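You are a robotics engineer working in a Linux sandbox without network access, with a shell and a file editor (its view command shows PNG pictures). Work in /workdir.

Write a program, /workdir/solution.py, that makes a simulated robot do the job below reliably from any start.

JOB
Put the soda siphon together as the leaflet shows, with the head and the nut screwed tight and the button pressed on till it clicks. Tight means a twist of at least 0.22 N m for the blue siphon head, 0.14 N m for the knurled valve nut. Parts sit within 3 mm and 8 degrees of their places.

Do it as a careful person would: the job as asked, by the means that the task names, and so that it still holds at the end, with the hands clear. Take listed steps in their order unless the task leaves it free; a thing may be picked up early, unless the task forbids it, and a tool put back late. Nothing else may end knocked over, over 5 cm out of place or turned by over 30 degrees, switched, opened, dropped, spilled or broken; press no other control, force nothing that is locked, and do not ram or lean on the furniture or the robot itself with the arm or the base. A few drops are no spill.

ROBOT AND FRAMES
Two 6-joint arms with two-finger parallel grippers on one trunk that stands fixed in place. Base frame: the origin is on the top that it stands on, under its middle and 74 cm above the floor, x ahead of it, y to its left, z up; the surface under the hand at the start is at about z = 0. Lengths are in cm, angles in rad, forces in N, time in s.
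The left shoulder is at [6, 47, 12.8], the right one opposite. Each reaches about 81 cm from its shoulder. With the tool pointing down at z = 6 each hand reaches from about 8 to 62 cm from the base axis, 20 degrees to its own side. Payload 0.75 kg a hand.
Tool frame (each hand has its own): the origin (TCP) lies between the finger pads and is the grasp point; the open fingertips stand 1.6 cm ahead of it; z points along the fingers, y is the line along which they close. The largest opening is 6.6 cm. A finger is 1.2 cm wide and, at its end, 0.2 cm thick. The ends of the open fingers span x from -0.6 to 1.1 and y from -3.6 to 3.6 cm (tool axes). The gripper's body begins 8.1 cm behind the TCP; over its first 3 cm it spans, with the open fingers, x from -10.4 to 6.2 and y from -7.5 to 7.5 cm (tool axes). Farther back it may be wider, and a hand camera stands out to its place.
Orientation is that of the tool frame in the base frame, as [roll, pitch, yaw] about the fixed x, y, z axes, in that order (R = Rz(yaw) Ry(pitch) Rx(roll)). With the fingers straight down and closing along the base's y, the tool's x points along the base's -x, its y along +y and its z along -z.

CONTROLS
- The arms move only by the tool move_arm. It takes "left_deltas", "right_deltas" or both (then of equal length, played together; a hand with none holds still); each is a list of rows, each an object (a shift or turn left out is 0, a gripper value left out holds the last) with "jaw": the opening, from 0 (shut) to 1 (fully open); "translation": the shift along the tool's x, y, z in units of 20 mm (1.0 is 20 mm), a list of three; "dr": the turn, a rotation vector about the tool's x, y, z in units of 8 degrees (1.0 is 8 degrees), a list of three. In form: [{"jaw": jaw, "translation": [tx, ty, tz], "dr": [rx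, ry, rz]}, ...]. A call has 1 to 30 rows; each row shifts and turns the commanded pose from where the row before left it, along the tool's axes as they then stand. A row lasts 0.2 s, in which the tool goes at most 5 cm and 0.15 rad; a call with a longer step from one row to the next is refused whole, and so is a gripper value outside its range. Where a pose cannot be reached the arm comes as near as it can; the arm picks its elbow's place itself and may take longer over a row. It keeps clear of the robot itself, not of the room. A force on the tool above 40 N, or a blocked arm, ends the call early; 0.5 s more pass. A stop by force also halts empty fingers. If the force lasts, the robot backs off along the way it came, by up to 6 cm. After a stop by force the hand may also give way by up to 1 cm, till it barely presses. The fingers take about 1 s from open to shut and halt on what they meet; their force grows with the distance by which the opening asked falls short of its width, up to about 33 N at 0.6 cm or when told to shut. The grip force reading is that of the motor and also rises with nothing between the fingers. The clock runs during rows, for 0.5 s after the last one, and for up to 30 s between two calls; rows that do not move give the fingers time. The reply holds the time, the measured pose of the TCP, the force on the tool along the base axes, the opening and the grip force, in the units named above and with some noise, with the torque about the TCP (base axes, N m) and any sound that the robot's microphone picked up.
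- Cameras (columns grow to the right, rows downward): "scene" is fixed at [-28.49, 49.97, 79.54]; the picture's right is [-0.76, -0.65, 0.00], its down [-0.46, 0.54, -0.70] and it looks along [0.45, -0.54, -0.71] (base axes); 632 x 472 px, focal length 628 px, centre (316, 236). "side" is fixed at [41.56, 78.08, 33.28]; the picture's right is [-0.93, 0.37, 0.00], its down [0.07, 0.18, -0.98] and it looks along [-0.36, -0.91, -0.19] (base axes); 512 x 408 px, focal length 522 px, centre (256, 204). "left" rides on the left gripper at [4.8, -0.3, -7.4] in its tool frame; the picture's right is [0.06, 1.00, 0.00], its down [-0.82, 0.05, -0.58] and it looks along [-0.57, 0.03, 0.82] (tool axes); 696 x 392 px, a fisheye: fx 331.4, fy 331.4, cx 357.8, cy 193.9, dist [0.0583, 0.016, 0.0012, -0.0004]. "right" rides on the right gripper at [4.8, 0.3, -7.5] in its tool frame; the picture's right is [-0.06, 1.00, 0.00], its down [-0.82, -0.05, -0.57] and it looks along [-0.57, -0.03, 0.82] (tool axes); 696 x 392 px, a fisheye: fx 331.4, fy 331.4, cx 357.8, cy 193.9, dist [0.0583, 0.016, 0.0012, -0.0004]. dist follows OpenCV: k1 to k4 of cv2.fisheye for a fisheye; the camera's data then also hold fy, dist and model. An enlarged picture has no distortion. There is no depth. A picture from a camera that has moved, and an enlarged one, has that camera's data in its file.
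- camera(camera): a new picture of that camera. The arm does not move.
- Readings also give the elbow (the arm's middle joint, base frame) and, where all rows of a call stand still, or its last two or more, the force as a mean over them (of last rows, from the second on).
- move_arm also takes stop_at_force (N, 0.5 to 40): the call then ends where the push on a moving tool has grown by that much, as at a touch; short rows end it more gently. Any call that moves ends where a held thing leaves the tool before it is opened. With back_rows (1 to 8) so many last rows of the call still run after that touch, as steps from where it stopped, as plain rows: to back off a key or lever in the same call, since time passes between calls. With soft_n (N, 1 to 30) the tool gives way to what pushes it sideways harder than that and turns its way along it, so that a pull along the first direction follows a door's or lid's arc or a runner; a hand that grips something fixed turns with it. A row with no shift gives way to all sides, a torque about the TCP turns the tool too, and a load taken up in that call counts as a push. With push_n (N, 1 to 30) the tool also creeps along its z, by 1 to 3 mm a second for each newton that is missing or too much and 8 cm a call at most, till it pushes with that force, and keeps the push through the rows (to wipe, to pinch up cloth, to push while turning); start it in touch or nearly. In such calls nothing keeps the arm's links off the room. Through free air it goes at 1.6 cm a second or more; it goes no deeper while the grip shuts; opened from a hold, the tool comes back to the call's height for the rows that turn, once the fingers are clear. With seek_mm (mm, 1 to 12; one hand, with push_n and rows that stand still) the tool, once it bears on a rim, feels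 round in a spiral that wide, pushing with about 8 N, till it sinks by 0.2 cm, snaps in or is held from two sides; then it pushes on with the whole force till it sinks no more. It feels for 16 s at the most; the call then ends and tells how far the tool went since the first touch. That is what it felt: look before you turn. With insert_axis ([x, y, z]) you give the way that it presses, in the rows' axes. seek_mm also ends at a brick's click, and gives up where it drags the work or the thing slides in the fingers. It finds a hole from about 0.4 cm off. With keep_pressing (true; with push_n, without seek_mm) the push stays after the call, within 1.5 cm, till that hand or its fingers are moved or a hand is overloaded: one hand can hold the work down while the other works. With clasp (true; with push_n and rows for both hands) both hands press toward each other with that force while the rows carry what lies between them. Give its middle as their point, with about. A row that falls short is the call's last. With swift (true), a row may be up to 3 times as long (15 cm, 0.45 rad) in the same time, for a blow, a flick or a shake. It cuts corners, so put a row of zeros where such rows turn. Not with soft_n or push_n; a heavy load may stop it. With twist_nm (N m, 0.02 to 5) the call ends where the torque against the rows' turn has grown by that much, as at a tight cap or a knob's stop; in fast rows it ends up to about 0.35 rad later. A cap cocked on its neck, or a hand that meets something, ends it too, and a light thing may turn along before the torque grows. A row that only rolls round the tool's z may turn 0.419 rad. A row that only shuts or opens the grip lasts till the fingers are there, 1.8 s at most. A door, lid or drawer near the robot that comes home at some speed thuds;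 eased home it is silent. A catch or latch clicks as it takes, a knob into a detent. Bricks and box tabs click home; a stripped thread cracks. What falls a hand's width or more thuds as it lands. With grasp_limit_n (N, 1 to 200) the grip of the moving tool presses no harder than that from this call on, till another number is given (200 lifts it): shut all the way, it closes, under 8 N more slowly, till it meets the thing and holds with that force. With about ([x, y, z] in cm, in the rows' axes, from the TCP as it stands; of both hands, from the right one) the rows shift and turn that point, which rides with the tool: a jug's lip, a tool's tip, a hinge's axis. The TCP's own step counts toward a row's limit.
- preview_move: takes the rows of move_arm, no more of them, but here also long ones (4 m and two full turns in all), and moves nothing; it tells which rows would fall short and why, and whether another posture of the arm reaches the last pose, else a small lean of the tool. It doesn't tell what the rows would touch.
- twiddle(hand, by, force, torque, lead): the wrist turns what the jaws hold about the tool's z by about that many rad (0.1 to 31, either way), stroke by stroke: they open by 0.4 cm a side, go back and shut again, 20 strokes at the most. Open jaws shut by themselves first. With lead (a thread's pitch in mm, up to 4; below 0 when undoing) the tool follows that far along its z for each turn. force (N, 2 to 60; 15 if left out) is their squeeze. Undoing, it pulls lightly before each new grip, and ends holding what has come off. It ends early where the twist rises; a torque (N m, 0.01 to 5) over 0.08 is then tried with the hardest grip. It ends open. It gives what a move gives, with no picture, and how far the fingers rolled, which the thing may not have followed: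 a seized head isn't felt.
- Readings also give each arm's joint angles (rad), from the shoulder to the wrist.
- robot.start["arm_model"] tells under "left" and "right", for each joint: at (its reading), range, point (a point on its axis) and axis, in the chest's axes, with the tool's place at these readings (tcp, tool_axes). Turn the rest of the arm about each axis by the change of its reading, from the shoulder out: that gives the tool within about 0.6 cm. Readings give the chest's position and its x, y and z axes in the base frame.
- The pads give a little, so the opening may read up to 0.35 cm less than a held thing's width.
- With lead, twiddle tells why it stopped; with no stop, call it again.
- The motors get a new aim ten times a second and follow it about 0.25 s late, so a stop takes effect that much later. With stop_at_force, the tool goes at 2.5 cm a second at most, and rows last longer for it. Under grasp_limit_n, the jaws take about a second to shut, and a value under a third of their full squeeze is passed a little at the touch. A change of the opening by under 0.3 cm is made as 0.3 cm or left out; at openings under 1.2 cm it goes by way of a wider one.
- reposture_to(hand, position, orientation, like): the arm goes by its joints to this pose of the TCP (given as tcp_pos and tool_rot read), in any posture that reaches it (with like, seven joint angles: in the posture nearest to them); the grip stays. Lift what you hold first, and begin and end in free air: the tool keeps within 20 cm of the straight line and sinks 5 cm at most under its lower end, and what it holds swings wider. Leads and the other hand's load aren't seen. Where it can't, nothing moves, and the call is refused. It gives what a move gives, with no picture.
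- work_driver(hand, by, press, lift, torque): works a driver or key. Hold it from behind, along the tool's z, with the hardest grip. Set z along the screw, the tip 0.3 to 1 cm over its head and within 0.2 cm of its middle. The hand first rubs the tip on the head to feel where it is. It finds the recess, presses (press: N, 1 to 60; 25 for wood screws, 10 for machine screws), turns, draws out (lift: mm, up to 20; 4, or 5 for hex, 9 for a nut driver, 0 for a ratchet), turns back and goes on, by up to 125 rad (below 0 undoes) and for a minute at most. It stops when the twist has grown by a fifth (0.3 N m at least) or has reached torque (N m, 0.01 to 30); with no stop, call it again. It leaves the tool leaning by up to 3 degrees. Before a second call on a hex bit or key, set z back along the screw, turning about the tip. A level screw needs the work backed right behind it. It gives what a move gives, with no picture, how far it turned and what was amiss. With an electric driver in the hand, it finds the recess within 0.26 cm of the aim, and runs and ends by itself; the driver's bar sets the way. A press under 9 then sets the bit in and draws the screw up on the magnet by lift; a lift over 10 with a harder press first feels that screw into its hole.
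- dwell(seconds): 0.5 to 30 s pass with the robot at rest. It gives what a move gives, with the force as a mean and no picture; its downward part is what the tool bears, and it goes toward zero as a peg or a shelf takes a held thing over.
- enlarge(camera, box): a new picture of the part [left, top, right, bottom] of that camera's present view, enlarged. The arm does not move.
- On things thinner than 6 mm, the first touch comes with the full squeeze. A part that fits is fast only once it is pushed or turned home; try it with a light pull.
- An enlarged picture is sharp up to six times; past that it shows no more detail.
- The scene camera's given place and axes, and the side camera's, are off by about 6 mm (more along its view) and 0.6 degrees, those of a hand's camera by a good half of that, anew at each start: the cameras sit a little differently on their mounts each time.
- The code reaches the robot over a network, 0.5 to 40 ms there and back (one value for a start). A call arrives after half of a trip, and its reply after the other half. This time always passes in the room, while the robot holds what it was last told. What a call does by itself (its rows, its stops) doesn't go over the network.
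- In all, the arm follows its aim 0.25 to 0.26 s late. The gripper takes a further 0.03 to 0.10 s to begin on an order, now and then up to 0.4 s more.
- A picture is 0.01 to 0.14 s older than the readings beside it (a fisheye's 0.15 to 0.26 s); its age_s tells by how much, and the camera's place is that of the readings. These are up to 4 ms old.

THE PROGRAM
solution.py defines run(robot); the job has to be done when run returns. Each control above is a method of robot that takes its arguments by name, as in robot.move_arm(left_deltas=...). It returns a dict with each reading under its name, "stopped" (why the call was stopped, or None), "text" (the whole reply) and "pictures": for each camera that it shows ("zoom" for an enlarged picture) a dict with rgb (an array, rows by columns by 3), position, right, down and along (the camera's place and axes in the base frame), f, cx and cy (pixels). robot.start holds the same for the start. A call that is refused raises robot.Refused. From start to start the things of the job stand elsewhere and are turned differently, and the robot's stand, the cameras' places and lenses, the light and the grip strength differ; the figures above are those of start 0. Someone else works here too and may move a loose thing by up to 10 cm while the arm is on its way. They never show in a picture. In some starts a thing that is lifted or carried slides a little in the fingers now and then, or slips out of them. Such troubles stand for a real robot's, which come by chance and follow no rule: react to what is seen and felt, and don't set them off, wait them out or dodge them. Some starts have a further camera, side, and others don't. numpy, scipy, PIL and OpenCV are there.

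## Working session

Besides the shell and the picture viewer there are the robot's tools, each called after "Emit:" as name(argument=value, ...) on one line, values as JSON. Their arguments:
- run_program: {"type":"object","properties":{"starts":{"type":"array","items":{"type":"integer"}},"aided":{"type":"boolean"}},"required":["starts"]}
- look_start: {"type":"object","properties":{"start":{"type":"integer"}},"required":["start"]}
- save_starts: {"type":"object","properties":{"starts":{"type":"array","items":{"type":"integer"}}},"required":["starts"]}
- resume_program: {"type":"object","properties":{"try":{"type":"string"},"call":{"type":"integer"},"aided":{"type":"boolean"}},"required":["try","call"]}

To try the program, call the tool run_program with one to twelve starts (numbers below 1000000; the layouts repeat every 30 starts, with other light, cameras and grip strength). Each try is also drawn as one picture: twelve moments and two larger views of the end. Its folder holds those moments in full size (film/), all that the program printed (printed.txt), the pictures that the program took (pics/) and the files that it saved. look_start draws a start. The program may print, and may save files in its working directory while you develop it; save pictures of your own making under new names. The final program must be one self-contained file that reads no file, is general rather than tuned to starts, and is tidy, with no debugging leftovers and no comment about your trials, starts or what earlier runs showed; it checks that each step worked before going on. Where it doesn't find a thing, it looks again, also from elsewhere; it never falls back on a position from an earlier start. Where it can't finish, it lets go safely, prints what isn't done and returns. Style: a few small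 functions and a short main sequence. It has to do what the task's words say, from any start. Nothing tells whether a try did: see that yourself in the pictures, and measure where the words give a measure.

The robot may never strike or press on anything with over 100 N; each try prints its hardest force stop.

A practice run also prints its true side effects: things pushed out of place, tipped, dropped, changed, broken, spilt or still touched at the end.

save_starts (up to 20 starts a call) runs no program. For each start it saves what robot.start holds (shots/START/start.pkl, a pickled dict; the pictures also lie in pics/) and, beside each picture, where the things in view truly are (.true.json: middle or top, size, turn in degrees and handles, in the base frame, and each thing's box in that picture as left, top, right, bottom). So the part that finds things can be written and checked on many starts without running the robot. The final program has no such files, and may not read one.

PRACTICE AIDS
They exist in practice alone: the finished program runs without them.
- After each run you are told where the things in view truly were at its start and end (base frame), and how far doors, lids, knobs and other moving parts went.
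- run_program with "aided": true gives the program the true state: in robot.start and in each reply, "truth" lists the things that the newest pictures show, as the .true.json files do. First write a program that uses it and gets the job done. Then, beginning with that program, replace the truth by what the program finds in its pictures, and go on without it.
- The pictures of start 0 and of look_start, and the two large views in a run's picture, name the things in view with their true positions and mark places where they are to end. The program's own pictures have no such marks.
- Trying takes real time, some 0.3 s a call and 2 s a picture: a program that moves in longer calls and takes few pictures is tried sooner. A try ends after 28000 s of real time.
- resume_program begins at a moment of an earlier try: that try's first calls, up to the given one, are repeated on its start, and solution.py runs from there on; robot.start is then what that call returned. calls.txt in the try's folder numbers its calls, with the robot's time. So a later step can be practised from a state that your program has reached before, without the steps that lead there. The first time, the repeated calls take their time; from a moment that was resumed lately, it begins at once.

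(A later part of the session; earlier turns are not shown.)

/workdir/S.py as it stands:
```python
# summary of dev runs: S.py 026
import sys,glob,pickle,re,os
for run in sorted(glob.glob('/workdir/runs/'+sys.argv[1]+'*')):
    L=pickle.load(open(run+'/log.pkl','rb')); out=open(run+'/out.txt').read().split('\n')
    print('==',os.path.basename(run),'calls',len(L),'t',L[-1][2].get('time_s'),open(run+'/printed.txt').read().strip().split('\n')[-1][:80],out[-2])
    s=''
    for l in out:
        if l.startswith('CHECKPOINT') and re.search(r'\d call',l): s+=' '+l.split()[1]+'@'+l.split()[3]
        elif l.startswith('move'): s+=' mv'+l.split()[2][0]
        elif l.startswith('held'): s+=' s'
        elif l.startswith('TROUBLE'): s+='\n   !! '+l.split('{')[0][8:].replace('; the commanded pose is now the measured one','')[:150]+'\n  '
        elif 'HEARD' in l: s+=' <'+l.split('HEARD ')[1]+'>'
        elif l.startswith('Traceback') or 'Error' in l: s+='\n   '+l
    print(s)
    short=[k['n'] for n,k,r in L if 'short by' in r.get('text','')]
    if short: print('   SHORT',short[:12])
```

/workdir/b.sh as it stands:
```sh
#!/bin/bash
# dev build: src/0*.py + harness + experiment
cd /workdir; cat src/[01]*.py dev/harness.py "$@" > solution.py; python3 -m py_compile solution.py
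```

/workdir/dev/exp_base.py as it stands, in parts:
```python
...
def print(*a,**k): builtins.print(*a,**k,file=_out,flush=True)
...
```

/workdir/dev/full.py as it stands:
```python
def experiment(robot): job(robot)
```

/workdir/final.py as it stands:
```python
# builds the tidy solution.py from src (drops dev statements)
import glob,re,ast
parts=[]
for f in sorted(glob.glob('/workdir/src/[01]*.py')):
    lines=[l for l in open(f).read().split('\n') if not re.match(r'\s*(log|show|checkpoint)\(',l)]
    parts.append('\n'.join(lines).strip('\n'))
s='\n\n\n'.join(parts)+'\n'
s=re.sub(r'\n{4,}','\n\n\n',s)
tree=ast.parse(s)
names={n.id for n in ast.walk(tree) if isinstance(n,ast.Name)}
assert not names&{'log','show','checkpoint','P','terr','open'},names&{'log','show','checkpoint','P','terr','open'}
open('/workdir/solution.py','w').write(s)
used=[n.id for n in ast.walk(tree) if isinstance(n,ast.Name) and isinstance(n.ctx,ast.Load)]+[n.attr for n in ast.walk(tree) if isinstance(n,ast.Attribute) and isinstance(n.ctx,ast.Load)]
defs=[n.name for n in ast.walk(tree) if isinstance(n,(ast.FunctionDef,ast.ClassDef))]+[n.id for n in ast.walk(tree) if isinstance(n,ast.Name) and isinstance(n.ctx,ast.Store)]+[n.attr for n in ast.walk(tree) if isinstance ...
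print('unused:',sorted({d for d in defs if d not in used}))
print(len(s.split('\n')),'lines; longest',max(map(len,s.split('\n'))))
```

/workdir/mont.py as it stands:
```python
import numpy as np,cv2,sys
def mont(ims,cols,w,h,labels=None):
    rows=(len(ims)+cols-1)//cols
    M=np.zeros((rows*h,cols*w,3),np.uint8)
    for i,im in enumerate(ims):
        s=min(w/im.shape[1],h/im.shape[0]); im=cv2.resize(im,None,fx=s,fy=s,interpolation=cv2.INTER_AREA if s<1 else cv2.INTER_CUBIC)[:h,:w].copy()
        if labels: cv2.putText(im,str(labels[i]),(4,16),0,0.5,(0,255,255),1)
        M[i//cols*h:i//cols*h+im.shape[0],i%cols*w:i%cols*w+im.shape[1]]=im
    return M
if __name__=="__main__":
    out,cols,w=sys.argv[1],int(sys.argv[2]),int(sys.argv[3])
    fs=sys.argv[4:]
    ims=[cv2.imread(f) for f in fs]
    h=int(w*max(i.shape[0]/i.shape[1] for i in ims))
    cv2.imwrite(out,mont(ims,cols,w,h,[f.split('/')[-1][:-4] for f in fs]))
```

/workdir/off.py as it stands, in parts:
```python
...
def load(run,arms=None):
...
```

Emit:
run_program(starts=[101,102,103,104,105,106,107,108,109,110,111,112])

```text
start 101: the program ran to its end; ended at 949 s after 600 calls; force stops 0; side effects: none; picture: runs/037_start101/film.png
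truly, at the start (base frame, cm): steel siphon bottle middle [21.8, -6.1, 8.8], turned -165.0 degrees; dip tube middle [21.0, 32.2, 9.2], turned -90.0 degrees; red neck seal middle [14.7, 31.1, 0.5], turned -95.0 degrees; brass valve pin middle [21.0, 25.8, 6.4], turned -90.0 degrees; blue siphon head middle [0.6, -23.7, 1.6], turned 172.0 degrees; knurled valve nut middle [18.5, 8.0, 0.9], turned -101.0 degrees; red thumb button middle [30.3, -16.9, 0.8], turned 56.0 degrees; leaflet middle [45.1, 3.4, 13.3], turned -90.0 degrees
truly, at the end (base frame, cm): steel siphon bottle middle [5.4, 19.3, 8.8], turned 87.0 degrees; dip tube middle [5.4, 19.3, 10.3], turned 157.0 degrees; red neck seal middle [5.5, 19.3, 18.3], turned 126.0 degrees; brass valve pin middle [5.4, 19.3, 22.5], turned -117.0 degrees; blue siphon head middle [6.6, 18.0, 19.3], turned -46.0 degrees; knurled valve nut middle [5.4, 19.3, 22.3], turned -13.0 degrees; red thumb button middle [5.4, 19.3, 24.7], turned -56.0 degrees; leaflet middle [45.1, 3.4, 13.3], turned -90.0 degrees
The siphon is put together.

start 102: the program ran to its end; ended at 946 s after 589 calls; force stops 0; side effects: none; picture: runs/037_start102/film.png
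truly, at the start (base frame, cm): steel siphon bottle middle [7.1, 14.7, 8.8], turned 134.0 degrees; dip tube middle [21.0, 32.2, 9.2], turned -90.0 degrees; red neck seal middle [2.3, 26.9, 0.5], turned 6.0 degrees; brass valve pin middle [21.0, 25.8, 6.4], turned -90.0 degrees; blue siphon head middle [24.9, 14.4, 1.6], turned 96.0 degrees; knurled valve nut middle [14.7, -14.6, 0.9], turned -165.0 degrees; red thumb button middle [18.4, -8.3, 0.8], turned -20.0 degrees
truly, at the end (base frame, cm): steel siphon bottle middle [8.5, 19.3, 8.8], turned 59.0 degrees; dip tube middle [8.6, 19.4, 10.3], turned -172.0 degrees; red neck seal middle [8.6, 19.3, 18.3], turned 117.0 degrees; brass valve pin middle [8.5, 19.3, 22.5], turned 110.0 degrees; blue siphon head middle [6.9, 18.7, 19.3], turned -159.0 degrees; knurled valve nut middle [8.5, 19.3, 22.3], turned -96.0 degrees; red thumb button middle [8.5, 19.3, 24.7], turned 16.0 degrees
the fingers missed the seal
The siphon is put together.

start 103: the program ran to its end; ended at 981 s after 610 calls; force stops 0; side effects: none; picture: runs/037_start103/film.png
truly, at the start (base frame, cm): steel siphon bottle middle [30.0, -16.0, 8.8], turned 144.0 degrees; dip tube middle [14.0, -27.2, 9.2], turned 90.0 degrees; red neck seal middle [18.7, -13.6, 0.5], turned -174.0 degrees; brass valve pin middle [14.0, -20.8, 6.4], turned 90.0 degrees; blue siphon head middle [14.7, 10.1, 1.6], turned -30.0 degrees; knurled valve nut middle [4.0, 22.5, 0.9], turned -144.0 degrees; red thumb button middle [25.1, 25.3, 0.8], turned 96.0 degrees
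truly, at the end (base frame, cm): steel siphon bottle middle [26.6, -24.6, 8.8], turned 74.0 degrees; dip tube middle [26.5, -24.6, 10.3], turned 22.0 degrees; red neck seal middle [26.5, -24.6, 18.3], turned 78.0 degrees; brass valve pin middle [26.6, -24.6, 22.5], turned -56.0 degrees; blue siphon head middle [27.2, -26.3, 19.3], turned -69.0 degrees; knurled valve nut middle [26.6, -24.6, 22.3], turned 7.0 degrees; red thumb button middle [26.6, -24.6, 24.7], turned 47.0 degrees
The siphon is put together.

start 104: the program ran to its end; ended at 1167 s after 943 calls; force stops 0; side effects: none; picture: runs/037_start104/film.png
truly, at the start (base frame, cm): steel siphon bottle middle [28.0, 5.7, 8.8], turned 123.0 degrees; dip tube middle [21.0, 22.2, 9.2], turned -90.0 degrees; red neck seal middle [12.9, 31.1, 0.5], turned 114.0 degrees; brass valve pin middle [21.0, 15.8, 6.4], turned -90.0 degrees; blue siphon head middle [17.6, -15.2, 1.6], turned -62.0 degrees; knurled valve nut middle [17.6, -24.9, 0.9], turned -122.0 degrees; red thumb button middle [-0.2, -17.6, 0.8], turned 145.0 degrees; leaflet middle [48.7, -13.3, 13.3], turned -88.0 degrees
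truly, at the end (base frame, cm): steel siphon bottle middle [14.9, -6.6, 4.6], turned -55.0 degrees; dip tube middle [21.0, 22.2, 9.2], turned -90.0 degrees; red neck seal middle [12.9, 31.1, 0.5], turned 114.0 degrees; brass valve pin middle [21.0, 15.8, 6.4], turned -90.0 degrees; blue siphon head middle [17.8, -15.7, 1.6], turned -63.0 degrees; knurled valve nut middle [17.6, -24.9, 0.9], turned -122.0 degrees; red thumb button middle [-0.2, -17.6, 0.8], turned 145.0 degrees; leaflet middle [48.7, -13.3, 13.3], turned -88.0 degrees
the left arm was stopped: stopped in row 17 (left hand): the held thing left the tool; the commanded pose is now the measured one
the bottle is not to be found
the bottle is not to be found
the bottle is not to be found
the bottle is not to be found
the bottle is not to be found
the bottle is not to be found
the bottle is not to be found
Not done: bottle, tube, seal, head, pin, nut, button

start 105: the program ran to its end; ended at 921 s after 594 calls; force stops 0; side effects: none; picture: runs/037_start105/film.png
truly, at the start (base frame, cm): steel siphon bottle middle [28.9, 21.1, 8.8], turned -82.0 degrees; dip tube middle [21.0, 32.2, 9.2], turned -90.0 degrees; red neck seal middle [9.7, 11.8, 0.5], turned 87.0 degrees; brass valve pin middle [21.0, 25.8, 6.4], turned -90.0 degrees; blue siphon head middle [2.3, -10.2, 1.6], turned 138.0 degrees; knurled valve nut middle [16.5, 10.2, 0.9], turned 81.0 degrees; red thumb button middle [21.8, 3.8, 0.8], turned 71.0 degrees; leaflet middle [48.7, 3.9, 13.3], turned -85.0 degrees
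truly, at the end (base frame, cm): steel siphon bottle middle [2.1, 21.7, 8.8], turned 146.0 degrees; dip tube middle [2.0, 21.7, 10.3], turned 153.0 degrees; red neck seal middle [2.1, 21.7, 18.3], turned 46.0 degrees; brass valve pin middle [2.0, 21.7, 22.5], turned -147.0 degrees; blue siphon head middle [3.8, 21.3, 19.3], turned -14.0 degrees; knurled valve nut middle [2.1, 21.7, 22.3], turned 165.0 degrees; red thumb button middle [2.0, 21.7, 24.7], turned 67.0 degrees; leaflet middle [48.7, 3.9, 13.3], turned -85.0 degrees
The siphon is put together.

start 106: the program ran to its end; ended at 979 s after 640 calls; force stops 0; side effects: none; picture: runs/037_start106/film.png
truly, at the start (base frame, cm): steel siphon bottle middle [18.1, 3.5, 8.8], turned -4.0 degrees; dip tube middle [16.0, 27.2, 9.2], turned -90.0 degrees; red neck seal middle [7.3, 7.9, 0.5], turned 112.0 degrees; brass valve pin middle [16.0, 20.8, 6.4], turned -90.0 degrees; blue siphon head middle [7.5, -18.5, 1.6], turned 134.0 degrees; knurled valve nut middle [10.1, -31.0, 0.9], turned 159.0 degrees; red thumb button middle [2.3, -29.4, 0.8], turned 36.0 degrees; leaflet middle [38.2, 13.1, 13.3], turned -87.0 degrees
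truly, at the end (base frame, cm): steel siphon bottle middle [0.4, 20.9, 8.8], turned -77.0 degrees; dip tube middle [0.4, 20.9, 10.3], turned -154.0 degrees; red neck seal middle [0.4, 21.0, 18.3], turned 74.0 degrees; brass valve pin middle [0.4, 20.9, 22.5], turned -156.0 degrees; blue siphon head middle [2.1, 20.4, 19.3], turned -17.0 degrees; knurled valve nut middle [0.4, 20.9, 22.3], turned 89.0 degrees; red thumb button middle [0.4, 20.9, 24.7], turned -19.0 degrees; leaflet middle [38.2, 13.1, 13.3], turned -87.0 degrees
the left arm was stopped: stopped in row 1 (left hand): the held thing left the tool; the commanded pose is now the measured one
The siphon is put together.

start 107: the program ran to its end; ended at 1107 s after 715 calls; force stops 0; side effects: none; picture: runs/037_start107/film.png
truly, at the start (base frame, cm): steel siphon bottle middle [13.3, 4.7, 8.8], turned 42.0 degrees; dip tube middle [21.0, 22.2, 9.2], turned -90.0 degrees; red neck seal middle [0.9, 25.8, 0.5], turned -36.0 degrees; brass valve pin middle [21.0, 15.8, 6.4], turned -90.0 degrees; blue siphon head middle [31.8, -6.0, 1.6], turned 19.0 degrees; knurled valve nut middle [5.6, -7.2, 0.9], turned 128.0 degrees; red thumb button middle [18.9, -20.4, 0.8], turned 117.0 degrees; leaflet middle [49.0, -18.1, 13.3], turned -88.0 degrees
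truly, at the end (base frame, cm): steel siphon bottle middle [6.4, 20.0, 8.8], turned 114.0 degrees; dip tube middle [6.4, 20.0, 10.3], turned -8.0 degrees; red neck seal middle [6.3, 20.0, 18.3], turned -165.0 degrees; brass valve pin middle [6.4, 20.0, 22.5], turned -141.0 degrees; blue siphon head middle [5.4, 21.5, 19.3], turned 125.0 degrees; knurled valve nut middle [6.4, 20.0, 22.3], turned -78.0 degrees; red thumb button middle [6.4, 20.0, 24.7], turned 157.0 degrees; leaflet middle [49.0, -18.1, 13.3], turned -88.0 degrees
the head does not get tight
The siphon is put together.

start 108: the program ran to its end; ended at 889 s after 553 calls; force stops 0; side effects: none; picture: runs/037_start108/film.png
truly, at the start (base frame, cm): steel siphon bottle middle [15.3, -34.1, 8.8], turned -105.0 degrees; dip tube middle [4.0, -27.2, 9.2], turned 90.0 degrees; red neck seal middle [10.4, 6.4, 0.5], turned -7.0 degrees; brass valve pin middle [4.0, -20.8, 6.4], turned 90.0 degrees; blue siphon head middle [22.3, 23.2, 1.6], turned 24.0 degrees; knurled valve nut middle [24.5, -8.5, 0.9], turned 59.0 degrees; red thumb button middle [12.1, 27.0, 0.8], turned -118.0 degrees
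truly, at the end (base frame, cm): steel siphon bottle middle [19.5, -24.8, 8.8], turned -134.0 degrees; dip tube middle [19.6, -24.7, 10.3], turned 45.0 degrees; red neck seal middle [19.5, -24.8, 18.3], turned -23.0 degrees; brass valve pin middle [19.5, -24.8, 22.5], turned -6.0 degrees; blue siphon head middle [21.3, -24.7, 19.3], turned 3.0 degrees; knurled valve nut middle [19.5, -24.8, 22.3], turned 180.0 degrees; red thumb button middle [19.5, -24.8, 24.7], turned -54.0 degrees
The siphon is put together.

start 109: the program ran to its end; ended at 1005 s after 622 calls; force stops 0; side effects: none; picture: runs/037_start109/film.png
truly, at the start (base frame, cm): steel siphon bottle middle [18.6, 4.4, 8.8], turned -73.0 degrees; dip tube middle [16.0, 27.2, 9.2], turned -90.0 degrees; red neck seal middle [8.5, 4.4, 0.5], turned 105.0 degrees; brass valve pin middle [16.0, 20.8, 6.4], turned -90.0 degrees; blue siphon head middle [18.7, -13.6, 1.6], turned -100.0 degrees; knurled valve nut middle [-1.6, -32.1, 0.9], turned -132.0 degrees; red thumb button middle [4.3, -7.2, 0.8], turned 97.0 degrees; leaflet middle [41.7, 1.7, 13.3], turned -87.0 degrees
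truly, at the end (base frame, cm): steel siphon bottle middle [1.3, 20.2, 8.8], turned -131.0 degrees; dip tube middle [1.3, 20.2, 10.3], turned -146.0 degrees; red neck seal middle [1.4, 20.2, 18.3], turned -105.0 degrees; brass valve pin middle [1.3, 20.2, 22.5], turned -168.0 degrees; blue siphon head middle [3.0, 20.4, 19.3], turned 7.0 degrees; knurled valve nut middle [1.3, 20.2, 22.3], turned -135.0 degrees; red thumb button middle [1.3, 20.2, 24.7], turned 47.0 degrees; leaflet middle [41.7, 1.7, 13.3], turned -87.0 degrees
the nut is no longer where it was
The siphon is put together.

start 110: the program ran to its end; ended at 1046 s after 639 calls; force stops 0; side effects: none; picture: runs/037_start110/film.png
truly, at the start (base frame, cm): steel siphon bottle middle [15.8, 12.2, 8.8], turned 111.0 degrees; dip tube middle [16.0, 32.2, 9.2], turned -90.0 degrees; red neck seal middle [0.1, 25.1, 0.5], turned 79.0 degrees; brass valve pin middle [16.0, 25.8, 6.4], turned -90.0 degrees; blue siphon head middle [15.8, -7.7, 1.6], turned -91.0 degrees; knurled valve nut middle [27.2, 7.8, 0.9], turned -137.0 degrees; red thumb button middle [8.6, -20.5, 0.8], turned 118.0 degrees; leaflet middle [43.2, 5.2, 13.3], turned -87.0 degrees
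truly, at the end (base frame, cm): steel siphon bottle middle [5.6, 19.0, 8.8], turned -20.0 degrees; dip tube middle [5.6, 19.1, 10.3], turned 138.0 degrees; red neck seal middle [5.6, 19.0, 18.3], turned 92.0 degrees; brass valve pin middle [5.6, 19.0, 22.5], turned 134.0 degrees; blue siphon head middle [6.7, 17.7, 19.3], turned -51.0 degrees; knurled valve nut middle [5.6, 19.0, 22.3], turned -91.0 degrees; red thumb button middle [5.6, 19.0, 24.7], turned 35.0 degrees; leaflet middle [43.2, 5.2, 13.3], turned -87.0 degrees
the button is no longer where it was
The siphon is put together.

start 111: the program ran to its end; ended at 876 s after 555 calls; force stops 0; side effects: none; picture: runs/037_start111/film.png
truly, at the start (base frame, cm): steel siphon bottle middle [0.7, 27.3, 8.8], turned 58.0 degrees; dip tube middle [16.0, 32.2, 9.2], turned -90.0 degrees; red neck seal middle [24.8, 2.3, 0.5], turned 12.0 degrees; brass valve pin middle [16.0, 25.8, 6.4], turned -90.0 degrees; blue siphon head middle [15.1, -13.8, 1.6], turned 97.0 degrees; knurled valve nut middle [23.1, 9.0, 0.9], turned 78.0 degrees; red thumb button middle [7.3, -7.4, 0.8], turned -132.0 degrees; leaflet middle [44.8, 17.2, 13.3], turned -89.0 degrees
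truly, at the end (base frame, cm): steel siphon bottle middle [2.6, 18.8, 8.8], turned 43.0 degrees; dip tube middle [2.6, 18.8, 10.3], turned -124.0 degrees; red neck seal middle [2.6, 18.9, 18.3], turned 90.0 degrees; brass valve pin middle [2.6, 18.8, 22.5], turned -153.0 degrees; blue siphon head middle [4.3, 18.6, 19.3], turned -9.0 degrees; knurled valve nut middle [2.6, 18.8, 22.3], turned -165.0 degrees; red thumb button middle [2.6, 18.8, 24.7], turned -157.0 degrees; leaflet middle [44.8, 17.2, 13.3], turned -89.0 degrees
the seal is no longer where it was
The siphon is put together.

start 112: the program ran to its end; ended at 1078 s after 668 calls; force stops 0; side effects: none; picture: runs/037_start112/film.png
truly, at the start (base frame, cm): steel siphon bottle middle [2.8, 27.5, 8.8], turned -67.0 degrees; dip tube middle [4.0, -27.2, 9.2], turned 90.0 degrees; red neck seal middle [25.5, 1.4, 0.5], turned 152.0 degrees; brass valve pin middle [4.0, -20.8, 6.4], turned 90.0 degrees; blue siphon head middle [11.9, 10.7, 1.6], turned -149.0 degrees; knurled valve nut middle [17.8, 38.1, 0.9], turned 13.0 degrees; red thumb button middle [20.7, 18.8, 0.8], turned 9.0 degrees
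truly, at the end (base frame, cm): steel siphon bottle middle [19.2, -21.9, 8.8], turned 149.0 degrees; dip tube middle [19.1, -21.9, 10.3], turned 10.0 degrees; red neck seal middle [19.1, -21.9, 18.3], turned 100.0 degrees; brass valve pin middle [19.2, -21.9, 22.5], turned -6.0 degrees; blue siphon head middle [20.8, -22.5, 19.3], turned -19.0 degrees; knurled valve nut middle [19.2, -21.9, 22.3], turned 22.0 degrees; red thumb button middle [19.2, -21.9, 24.7], turned 33.0 degrees
the right arm was stopped: stopped in row 6 (right hand): the held thing left the tool; the commanded pose is now the measured one
The siphon is put together.
```

```bash
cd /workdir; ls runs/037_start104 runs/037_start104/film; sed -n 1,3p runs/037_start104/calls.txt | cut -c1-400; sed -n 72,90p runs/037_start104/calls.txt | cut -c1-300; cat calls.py
```

```text
runs/037_start104:
calls.txt
film
film.png
pics
printed.txt
solution.py

runs/037_start104/film:
00_0s.png
01_39s.png
02_79s.png
03_126s.png
04_182s.png
05_259s.png
06_406s.png
07_561s.png
08_731s.png
09_858s.png
10_1008s.png
11_1167s.png
1 0.8 s reposture_to
2 4.7 s move_arm
3 5.4 s reposture_to
72 147.5 s move_arm
73 148.2 s move_arm
74 148.3 s enlarge
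75 150.4 s move_arm
76 152.1 s move_arm
77 154.1 s move_arm
78 158.4 s move_arm
79 159.7 s move_arm
80 160.4 s move_arm
81 162.6 s move_arm
82 163.5 s move_arm
83 165.2 s move_arm
84 165.9 s reposture_to
85 166.0 s camera
86 166.0 s enlarge
87 166.4 s enlarge
88 166.8 s enlarge
89 169.7 s move_arm
90 170.4 s reposture_to
import pickle,sys,numpy as np
run,side,a,b=sys.argv[1],sys.argv[2],int(sys.argv[3]),int(sys.argv[4])
for n,k,r in pickle.load(open('runs/'+run+'/log.pkl','rb')):
    if a<=k.get('n',0)<=b:
        print(k['n'],n,[ (x,len(v)) for x,v in k.items() if x.endswith('deltas')],r.get('time_s'),r.get(side+'_tcp_pos'),r.get(side+'_tool_rot'),'F',r.get(side+'_force'),'o',r.get(side+'_opening'),'q',r.get(side+'_joint angles'),r.get('heard') or '',(r.get('stopped') or '')[:60])
```

View /workdir/runs/037_start104/film.png

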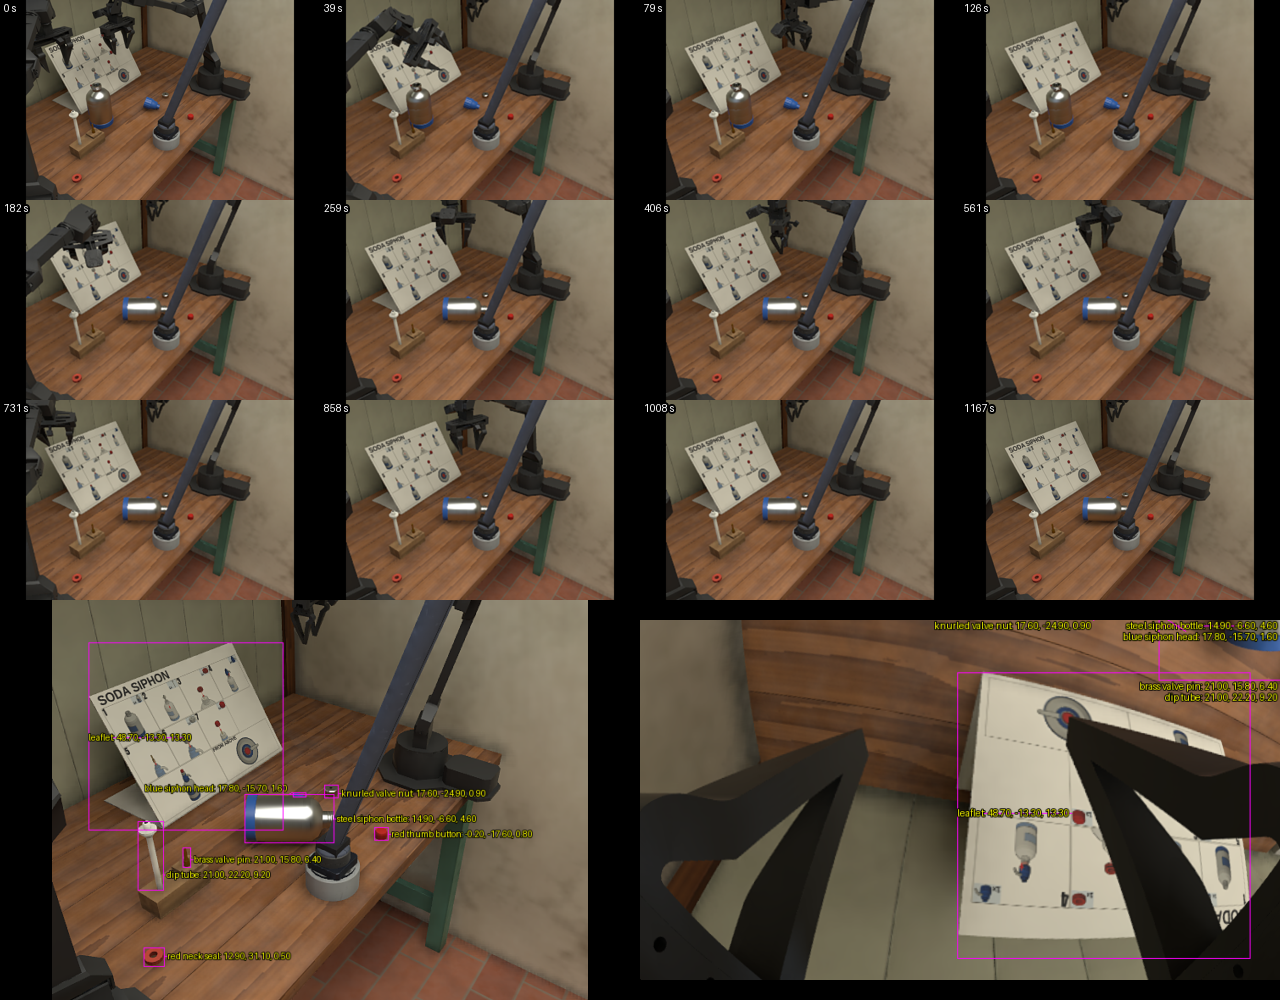

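```bash
cd /workdir && ./b.sh dev/common.py dev/full.py
```

```text
(no output)
```

Emit:
run_program(starts=[104,107,102,106], aided=true)

```text
start 104: the program ran to its end; ended at 951 s after 593 calls; force stops 0; side effects: none; picture: runs/038_start104/film.png
truly, at the start (base frame, cm): steel siphon bottle middle [28.0, 5.7, 8.8], turned 123.0 degrees; dip tube middle [21.0, 22.2, 9.2], turned -90.0 degrees; red neck seal middle [12.9, 31.1, 0.5], turned 114.0 degrees; brass valve pin middle [21.0, 15.8, 6.4], turned -90.0 degrees; blue siphon head middle [17.6, -15.2, 1.6], turned -62.0 degrees; knurled valve nut middle [17.6, -24.9, 0.9], turned -122.0 degrees; red thumb button middle [-0.2, -17.6, 0.8], turned 145.0 degrees; leaflet middle [48.7, -13.3, 13.3], turned -88.0 degrees
truly, at the end (base frame, cm): steel siphon bottle middle [5.8, 20.3, 8.8], turned 32.0 degrees; dip tube middle [5.8, 20.3, 10.3], turned -177.0 degrees; red neck seal middle [5.8, 20.3, 18.3], turned 178.0 degrees; brass valve pin middle [5.8, 20.2, 22.5], turned -160.0 degrees; blue siphon head middle [7.2, 19.2, 19.3], turned -37.0 degrees; knurled valve nut middle [5.8, 20.3, 22.3], turned 2.0 degrees; red thumb button middle [5.8, 20.2, 24.7], turned 50.0 degrees; leaflet middle [48.7, -13.3, 13.3], turned -88.0 degrees
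the bottle is no longer where it was
the fingers missed the seal
The siphon is put together.

start 107: the program ran to its end; ended at 1043 s after 644 calls; force stops 0; side effects: none; picture: runs/038_start107/film.png
truly, at the start (base frame, cm): steel siphon bottle middle [13.3, 4.7, 8.8], turned 42.0 degrees; dip tube middle [21.0, 22.2, 9.2], turned -90.0 degrees; red neck seal middle [0.9, 25.8, 0.5], turned -36.0 degrees; brass valve pin middle [21.0, 15.8, 6.4], turned -90.0 degrees; blue siphon head middle [31.8, -6.0, 1.6], turned 19.0 degrees; knurled valve nut middle [5.6, -7.2, 0.9], turned 128.0 degrees; red thumb button middle [18.9, -20.4, 0.8], turned 117.0 degrees; leaflet middle [49.0, -18.1, 13.3], turned -88.0 degrees
truly, at the end (base frame, cm): steel siphon bottle middle [6.4, 16.4, 8.8], turned -24.0 degrees; dip tube middle [6.4, 16.3, 10.3], turned -144.0 degrees; red neck seal middle [6.5, 16.4, 18.3], turned 45.0 degrees; brass valve pin middle [6.4, 16.4, 22.5], turned -148.0 degrees; blue siphon head middle [7.2, 14.8, 19.3], turned -63.0 degrees; knurled valve nut middle [6.4, 16.4, 22.3], turned -86.0 degrees; red thumb button middle [6.4, 16.4, 24.7], turned 157.0 degrees; leaflet middle [49.0, -18.1, 13.3], turned -88.0 degrees
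the seal is no longer where it was
The siphon is put together.

start 102: the program ran to its end; ended at 925 s after 565 calls; force stops 0; side effects: none; picture: runs/038_start102/film.png
truly, at the start (base frame, cm): steel siphon bottle middle [7.1, 14.7, 8.8], turned 134.0 degrees; dip tube middle [21.0, 32.2, 9.2], turned -90.0 degrees; red neck seal middle [2.3, 26.9, 0.5], turned 6.0 degrees; brass valve pin middle [21.0, 25.8, 6.4], turned -90.0 degrees; blue siphon head middle [24.9, 14.4, 1.6], turned 96.0 degrees; knurled valve nut middle [14.7, -14.6, 0.9], turned -165.0 degrees; red thumb button middle [18.4, -8.3, 0.8], turned -20.0 degrees
truly, at the end (base frame, cm): steel siphon bottle middle [6.7, 17.9, 8.8], turned 76.0 degrees; dip tube middle [6.8, 17.9, 10.3], turned -173.0 degrees; red neck seal middle [6.8, 18.0, 18.3], turned 105.0 degrees; brass valve pin middle [6.7, 18.0, 22.5], turned -133.0 degrees; blue siphon head middle [5.0, 18.3, 19.3], turned 169.0 degrees; knurled valve nut middle [6.7, 17.9, 22.3], turned -75.0 degrees; red thumb button middle [6.7, 18.0, 24.7], turned 13.0 degrees
the left arm was stopped: stopped in row 7 (left hand): the held thing left the tool; the commanded pose is now the measured one
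The siphon is put together.

start 106: the program ran to its end; ended at 1027 s after 650 calls; force stops 1, the hardest at 40 N; side effects: none; picture: runs/038_start106/film.png
truly, at the start (base frame, cm): steel siphon bottle middle [18.1, 3.5, 8.8], turned -4.0 degrees; dip tube middle [16.0, 27.2, 9.2], turned -90.0 degrees; red neck seal middle [7.3, 7.9, 0.5], turned 112.0 degrees; brass valve pin middle [16.0, 20.8, 6.4], turned -90.0 degrees; blue siphon head middle [7.5, -18.5, 1.6], turned 134.0 degrees; knurled valve nut middle [10.1, -31.0, 0.9], turned 159.0 degrees; red thumb button middle [2.3, -29.4, 0.8], turned 36.0 degrees; leaflet middle [38.2, 13.1, 13.3], turned -87.0 degrees
truly, at the end (base frame, cm): steel siphon bottle middle [1.1, 21.2, 8.8], turned -61.0 degrees; dip tube middle [1.1, 21.2, 10.3], turned -138.0 degrees; red neck seal middle [1.1, 21.3, 18.3], turned 97.0 degrees; brass valve pin middle [1.0, 21.2, 22.5], turned 147.0 degrees; blue siphon head middle [2.8, 21.5, 19.3], turned 9.0 degrees; knurled valve nut middle [1.1, 21.2, 22.3], turned 68.0 degrees; red thumb button middle [1.0, 21.2, 24.7], turned -16.0 degrees; leaflet middle [38.2, 13.1, 13.3], turned -87.0 degrees
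the left arm was stopped: stopped in row 2 (left hand): the force on the tool passed its limit at 40 N (the readings are from after the stop); the commanded pose is now the measured one
the right arm was stopped: stopped in row 11 (right hand): the held thing left the tool; the commanded pose is now the measured one
The siphon is put together.
```

```bash
cd /workdir; python3 S.py 038 | cut -c1-220; for r in 102 106; do echo == $r; grep -B7 -A6 "STOPPED" runs/038_start$r/out.txt | cut -c1-210; done; echo == 104; grep -B5 -A8 "missed the seal" runs/038_start104/out.txt | cut -c1-210
```

```text
== 038_start102 calls 566 t 925.4 The siphon is put together. wall 1078 s cpu 76 s
 bottle0@58 tube0@67 s seal0@116 s head0@163 mvl
   !! 179 the left arm was stopped: stopped in row 7 (left hand): the held thing left the tool 
   head1@183 mvl s pin0@325 s nut0@357 mvr s button0@493 mvr s <snap>
== 038_start104 calls 594 t 950.8 The siphon is put together. wall 1114 s cpu 78 s
 bottle0@58 mvl
   !! 71 the bottle is no longer where it was 
   mvl bottle1@97 tube0@101 s seal0@150
   !! 162 the fingers missed the seal 
   seal1@165 s head0@216 mvr s pin0@349 s nut0@384 mvr s button0@518 mvr s <snap>
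== 038_start106 calls 651 t 1026.7 The siphon is put together. wall 1182 s cpu 82 s
 bottle0@58 mvl tube0@93 s seal0@145 s
   !! 195 the left arm was stopped: stopped in row 2 (left hand): the force on the tool passed its limit at 40 N (the readings are from after the stop) 
   seal1@198 head0@218 mvr
   !! 233 the right arm was stopped: stopped in row 11 (right hand): the held thing left the tool 
   head1@237 mvl s pin0@395 s nut0@434 mvr s button0@572 mvr s <snap>
== 038_start107 calls 645 t 1043.3 The siphon is put together. wall 1238 s cpu 85 s
 bottle0@58 mvl tube0@91 s seal0@146
   !! 153 the seal is no longer where it was 
   seal1@153 mvl s head0@233 mvr s pin0@369 s nut0@408 mvr s s button0@570 mvr s <snap>
== 102
find head 167 [25.23 12.7   0.  ] [(0.82, 1.8), (0.37, 1.8), (0.37, 1.8)]
found head [22.03 12.72  2.97] [ 0.97  0.01 -0.25] 0.82 terr [ 0.33 -1.64  0.56] tilt 105
move head left (np.float64(3.1546721234391444), 0.92) [20.94 11.16  2.51] [-1.18 38.83  2.51 -0.98 -0.72]
pick head 170 left 3.15 0.92 [22.04 12.7   2.99] [ 0.   -0.02  0.02] 0.69 terr [ 0.33 -1.69  0.56] tilt 105
pick head 173 left 3.15 0.92 [21.92 12.73  3.01] [-0.12  0.02  0.04] 0.71 terr [ 0.2  -1.67  0.54] tilt 105
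[177] at grip p [24.   12.86  3.25] e [-0.02  0.13 -0.01] er [ 0.22  0.03 -0.28] lag [  3 -10   3   2  -5   4] F [0.7, -0.2, 3.3] M [-0.07, 0.15, 0.0] o 6.61 0.1
[178] gripped p [23.98 12.86  3.23] e [-0.04  0.13 -0.03] er [ 0.22  0.03 -0.17] lag [ 3 -9  1  1 -3  3] F [2.9, -0.1, 5.4] M [0.06, -0.13, -0.12] o 4.7 33.0
[179] STOPPED stopped in row 7 (left hand): the held thing left the tool; the commanded pose is now the measured one
TROUBLE 179 the left arm was stopped: stopped in row 7 (left hand): the held thing left the tool; the commanded pose is now the measured one {'bottle': ([7.1, 14.7, 8.8], 0), 'tube': ([7.2, 14.7, 10.3], 0), 'se
CHECKPOINT head1 call 183 t 304.2
find head 188 [25.12 12.66  0.  ] [(0.76, 1.8), (0.37, 1.8), (0.35, 1.8)]
found head [21.33 12.96  2.9 ] [ 0.97  0.02 -0.25] 0.76 terr [ 0.33 -1.56  0.48] tilt 105
move head left (np.float64(3.166199156101927), 0.92) [20.94 11.15  2.52] [-1.18 38.84  2.52 -0.98 -0.72]
pick head 191 left 3.17 0.92 [21.28 12.9   2.98] [-0.05 -0.06  0.08] 0.67 terr [ 0.28 -1.65  0.54] tilt 105
== 106
[189] press 7 z 21.06 e [ 0.04 -0.09  0.32] push 7 F [-2.6, -13.9, 9.9]
[190] shove 16 p [ 2.03 19.39 20.88] F [-3.6, -9.9, 19.6]
[191] shove 16 p [ 2.  19.4 20.8] F [-4.4, -15.6, 26.4]
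[192] shove 16 p [ 2.   19.41 20.78] F [-4.8, -15.7, 27.0]
tamp seal miss 0.44 [18.3, 19.4] 2 [ 0.   0.  10.1] rise -0.11
[193] shove 22 p [ 2.02 19.46 20.61] F [-2.6, -7.6, 21.6]
[194] shove 22 p [ 2.05 19.55 20.32] F [-1.9, -12.7, 31.8]
[195] STOPPED stopped in row 2 (left hand): the force on the tool passed its limit at 40 N (the readings are from after the stop); the commanded pose is now the measured one
TROUBLE 195 the left arm was stopped: stopped in row 2 (left hand): the force on the tool passed its limit at 40 N (the readings are from after the stop); the commanded pose is now the measured one {'bottle': (
CHECKPOINT seal1 call 198 t 300.0
stack 202 [ 1.89 19.69 -0.12] [-0.01  0.15 -0.01] 0.48 terr [-0.21 -0.11 -0.17] tilt 0 [('seal', np.float64(18.88), 17.9, 1)] -29.0
[205] press 7 z 22.34 e [-0.09 -0.02 -0.05] push -1 F [0.3, -0.5, 6.3]
[206] press 7 z 22.01 e [ 0.   -0.05 -0.02] push -0 F [-0.6, -11.4, 7.0]
[207] press 7 z 21.68 e [-0.05  0.02 -0.01] push -0 F [-1.1, -14.2, 5.9]
--
found head [  6.36 -21.66   2.9 ] [ 0.75  0.62 -0.24] 0.7 terr [ 1.33 -1.12  0.51] tilt 105
move head right (np.float64(0.6901163569094733), -0.65) [16.41 -0.88  2.49] [ 1.35 47.28  2.49  1.02  0.92]
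pick head 226 right 0.69 -0.65 [  6.48 -21.61   2.88] [ 0.13  0.06 -0.01] 0.82 terr [ 1.43 -1.07  0.4 ] tilt 105
pick head 229 right 0.69 -0.65 [  6.48 -21.61   3.11] [0.12 0.05 0.21] 0.8 terr [ 1.41 -1.11  0.53] tilt 105
[230] at grip p [  7.98 -20.33   3.54] e [0.04 0.08 0.03] er [ 0.28 -0.18  0.46] lag [ 1 -1  4  7 -2  0] F [2.6, 3.9, 6.8] M [-0.35, 0.15, 0.12] o 6.59 0.1
[231] gripped p [  7.88 -20.36   3.5 ] e [-0.07  0.05  0.  ] er [ 0.25 -0.14  0.24] lag [ 0  0  1  4  0 -3] F [3.7, 1.1, 7.6] M [0.05, -0.12, 0.06] o 4.72 33.0
[232] lifted p [  8.09 -20.45   6.27] e [ 0.15 -0.04 -0.24] er [-0.33 -0.24 -0.21] lag [ -1 -38 -16   1  11   0] F [-0.2, -2.5, -11.7] M [0.36, -0.26, -0.09] o 4.72 32.8
[233] STOPPED stopped in row 11 (right hand): the held thing left the tool; the commanded pose is now the measured one
TROUBLE 233 the right arm was stopped: stopped in row 11 (right hand): the held thing left the tool; the commanded pose is now the measured one {'bottle': ([2.1, 19.8, 8.8], 0), 'tube': ([2.1, 19.9, 10.3], 0), 
CHECKPOINT head1 call 237 t 356.2
find head 242 [11.14 -9.19  0.  ] [(0.31, 1.8), (0.26, 1.8), (0.24, 1.8)]
find head 243 [ 11.14 -11.59   0.  ] [(0.67, 1.9), (0.59, 1.9), (0.47, 1.8)]
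found head [ 10.64 -14.34   3.48] [ 0.21  0.93 -0.29] 0.67 terr [ 1.73 -0.36  0.82] tilt 106
move head left (np.float64(1.3499848039159132), -0.72) [16.38  2.36  2.46] [-1.34 45.83  2.46 -1.02  0.92]
== 104
find seal 154 [12.5 30.5  0. ] [(0.85, 0.0), (0.39, 1.6), (0.35, 1.6)]
found seal [12.74 30.9  -0.06] [0. 0. 1.] 0.85 terr [-0.16 -0.2  -0.11] tilt 0
pick seal 157 left -0.55 0 [12.79 30.97 -0.12] [ 0.05  0.07 -0.06] 0.89 terr [-0.11 -0.13 -0.17] tilt 0
pick seal 160 left -0.55 0 [12.83 30.94 -0.11] [ 0.09  0.04 -0.05] 0.9 terr [-0.07 -0.16 -0.16] tilt 0
[161] at grip p [12.87 30.86  1.71] e [ 0.04 -0.08 -0.01] er [0.01 0.18 0.1 ] lag [ 0 -1  5 -1 -5  1] F [1.3, -1.1, 8.2] M [0.29, 0.17, 0.04] o 6.6 0.2
TROUBLE 162 the fingers missed the seal {'bottle': ([6.9, 16.9, 8.8], 0), 'tube': ([6.9, 17.0, 10.3], 0), 'seal': ([12.9, 31.1, 0.5], 0), 'pin': ([21.0, 15.8, 6.4], 0), 'head': ([17.6, -15.2, 1.6], 105), 'nut':
CHECKPOINT seal1 call 165 t 267.5
find seal 170 [12.74 30.9   0.  ] [(0.84, 0.0), (0.37, 1.6), (0.36, 1.6)]
found seal [12.76 31.02 -0.06] [0. 0. 1.] 0.84 terr [-0.14 -0.08 -0.11] tilt 0
pick seal 173 left -3.68 0 [12.45 31.04 -0.1 ] [-0.31  0.03 -0.04] 0.93 terr [-0.45 -0.06 -0.15] tilt 0
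pick seal 176 left -3.68 0 [12.51 31.05 -0.08] [-0.25  0.03 -0.02] 0.9 terr [-0.39 -0.05 -0.13] tilt 0
[177] at grip p [12.53 30.99  1.76] e [ 0.02 -0.05  0.04] er [-0.25  0.02 -0.03] lag [-1  7  2  0 -3  1] F [0.2, -1.9, 7.7] M [0.36, 0.07, -0.01] o 6.56 0.2
[178] gripped p [12.47 31.09  1.69] e [-0.03  0.04 -0.03] er [ 0.09 -0.16  0.27] lag [ -8   5   0   7  -4 -16] F [0.0, -0.9, 6.8] M [-0.07, -0.02, 0.06] o 2.69 9.4
[179] lifted p [12.66 30.92  4.84] e [ 0.15 -0.13  0.12] er [-0.24 -0.1   0.22] lag [  2 -17 -10   3   5  -2] F [-0.6, -2.7, -9.0] M [-0.31, -0.13, -0.04] o 2.58 9.7
```

```bash
cd /workdir && python3 calls.py 038_start104 left 161 164 | cut -c1-200; python3 - <<'E'
import glob,pickle
# openings after the shut order for the seal, and at the next call
for f in sorted(glob.glob('runs/03[0-8]*/log.pkl')):
    L=pickle.load(open(f,'rb')); o=[]
    for i,(n,k,r) in enumerate(L[:-1]):
        for s in('left','right'):
            if n=='move_arm' and k.get('grasp_limit_n')==12 and k.get(s+'_deltas',[{}])[0].get('jaw')==0:
                o.append((r[s+'_opening'],r[s+'_gripper_force'],round(r['time_s']-L[i-1][2]['time_s'],1),L[i+1][2].get(s+'_opening')))
    if o: print(f[5:16],o)
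E
ls runs/037_start104/pics | head -70 | tail -30 | tr '\n' ' '
```

```text
161 move_arm [('left_deltas', 7)] 257.9 [13.21, 30.76, 1.55] [3.124, 0.028, 2.578] F [1.3, -1.1, 8.2] o 6.6 q [1.187, -0.3, 0.0, 2.681, -0.045, 0.75, 0.656]  
162 move_arm [('left_deltas', 4)] 264.1 [13.21, 30.81, 1.51] [3.121, 0.032, 2.583] F [-0.8, 1.8, 15.7] o 4.76 q [1.19, -0.3, 0.0, 2.683, -0.051, 0.749, 0.668]  
163 move_arm [('left_deltas', 1)] 264.9 [13.19, 30.76, 1.52] [3.121, 0.033, 2.583] F [-0.2, -1.9, -2.8] o 3.94 q [1.194, -0.302, 0.0, 2.683, -0.052, 0.749, 0.674]  
164 move_arm [('left_deltas', 4)] 266.6 [13.22, 30.74, 1.54] [3.119, 0.035, 2.585] F [2.1, -0.2, -2.3] o 6.56 q [1.196, -0.302, 0.0, 2.681, -0.056, 0.747, 0.679]  
030_start10 [(2.7, 9.2, 4.4, 2.58)]
030_start83 [(2.76, 10.3, 5.6, 2.59)]
030_start84 [(2.45, 9.4, 4.2, 2.44)]
030_start85 [(2.49, 9.7, 4.7, 2.44), (2.58, 9.9, 4.2, 2.58)]
030_start87 [(2.64, 9.0, 3.8, 2.64), (2.59, 9.9, 4.6, 2.59)]
030_start88 [(2.46, 9.7, 3.9, 2.46), (2.61, 9.3, 4.6, 2.52)]
030_start89 [(2.69, 10.1, 4.5, 2.58)]
030_start90 [(2.48, 10.6, 3.0, 2.48), (2.65, 10.1, 3.3, 2.64)]
030_start91 [(2.46, 9.2, 4.4, 2.45)]
030_start92 [(2.6, 11.9, 3.4, 2.6), (2.65, 9.8, 3.5, 2.6)]
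030_start93 [(2.65, 11.2, 3.7, 2.65)]
080_right.json 080_right.png 081_zoom.json 081_zoom.png 086_left.json 086_left.png 087_zoom.json 087_zoom.png 091_zoom.json 091_zoom.png 094_zoom.json 094_zoom.png 107_left.json 107_left.png 108_zoom.json 108_zoom.png 109_zoom.json 109_zoom.png 110_zoom.json 110_zoom.png 113_left.json 113_left.png 114_zoom.json 114_zoom.png 115_zoom.json 115_zoom.png 116_zoom.json 116_zoom.png 120_left.json 120_left.png Traceback (most recent call last):
  File "<stdin>", line 8, in <module>
KeyError: 'time_s'
```

```bash
cd /workdir && python3 mont.py v/a.png 3 520 $(ls runs/037_start104/pics/*_{left,right}.png | grep -v /000 | sort -t/ -k4 | sed -n '20,34p')
```

```text
(no output)
```

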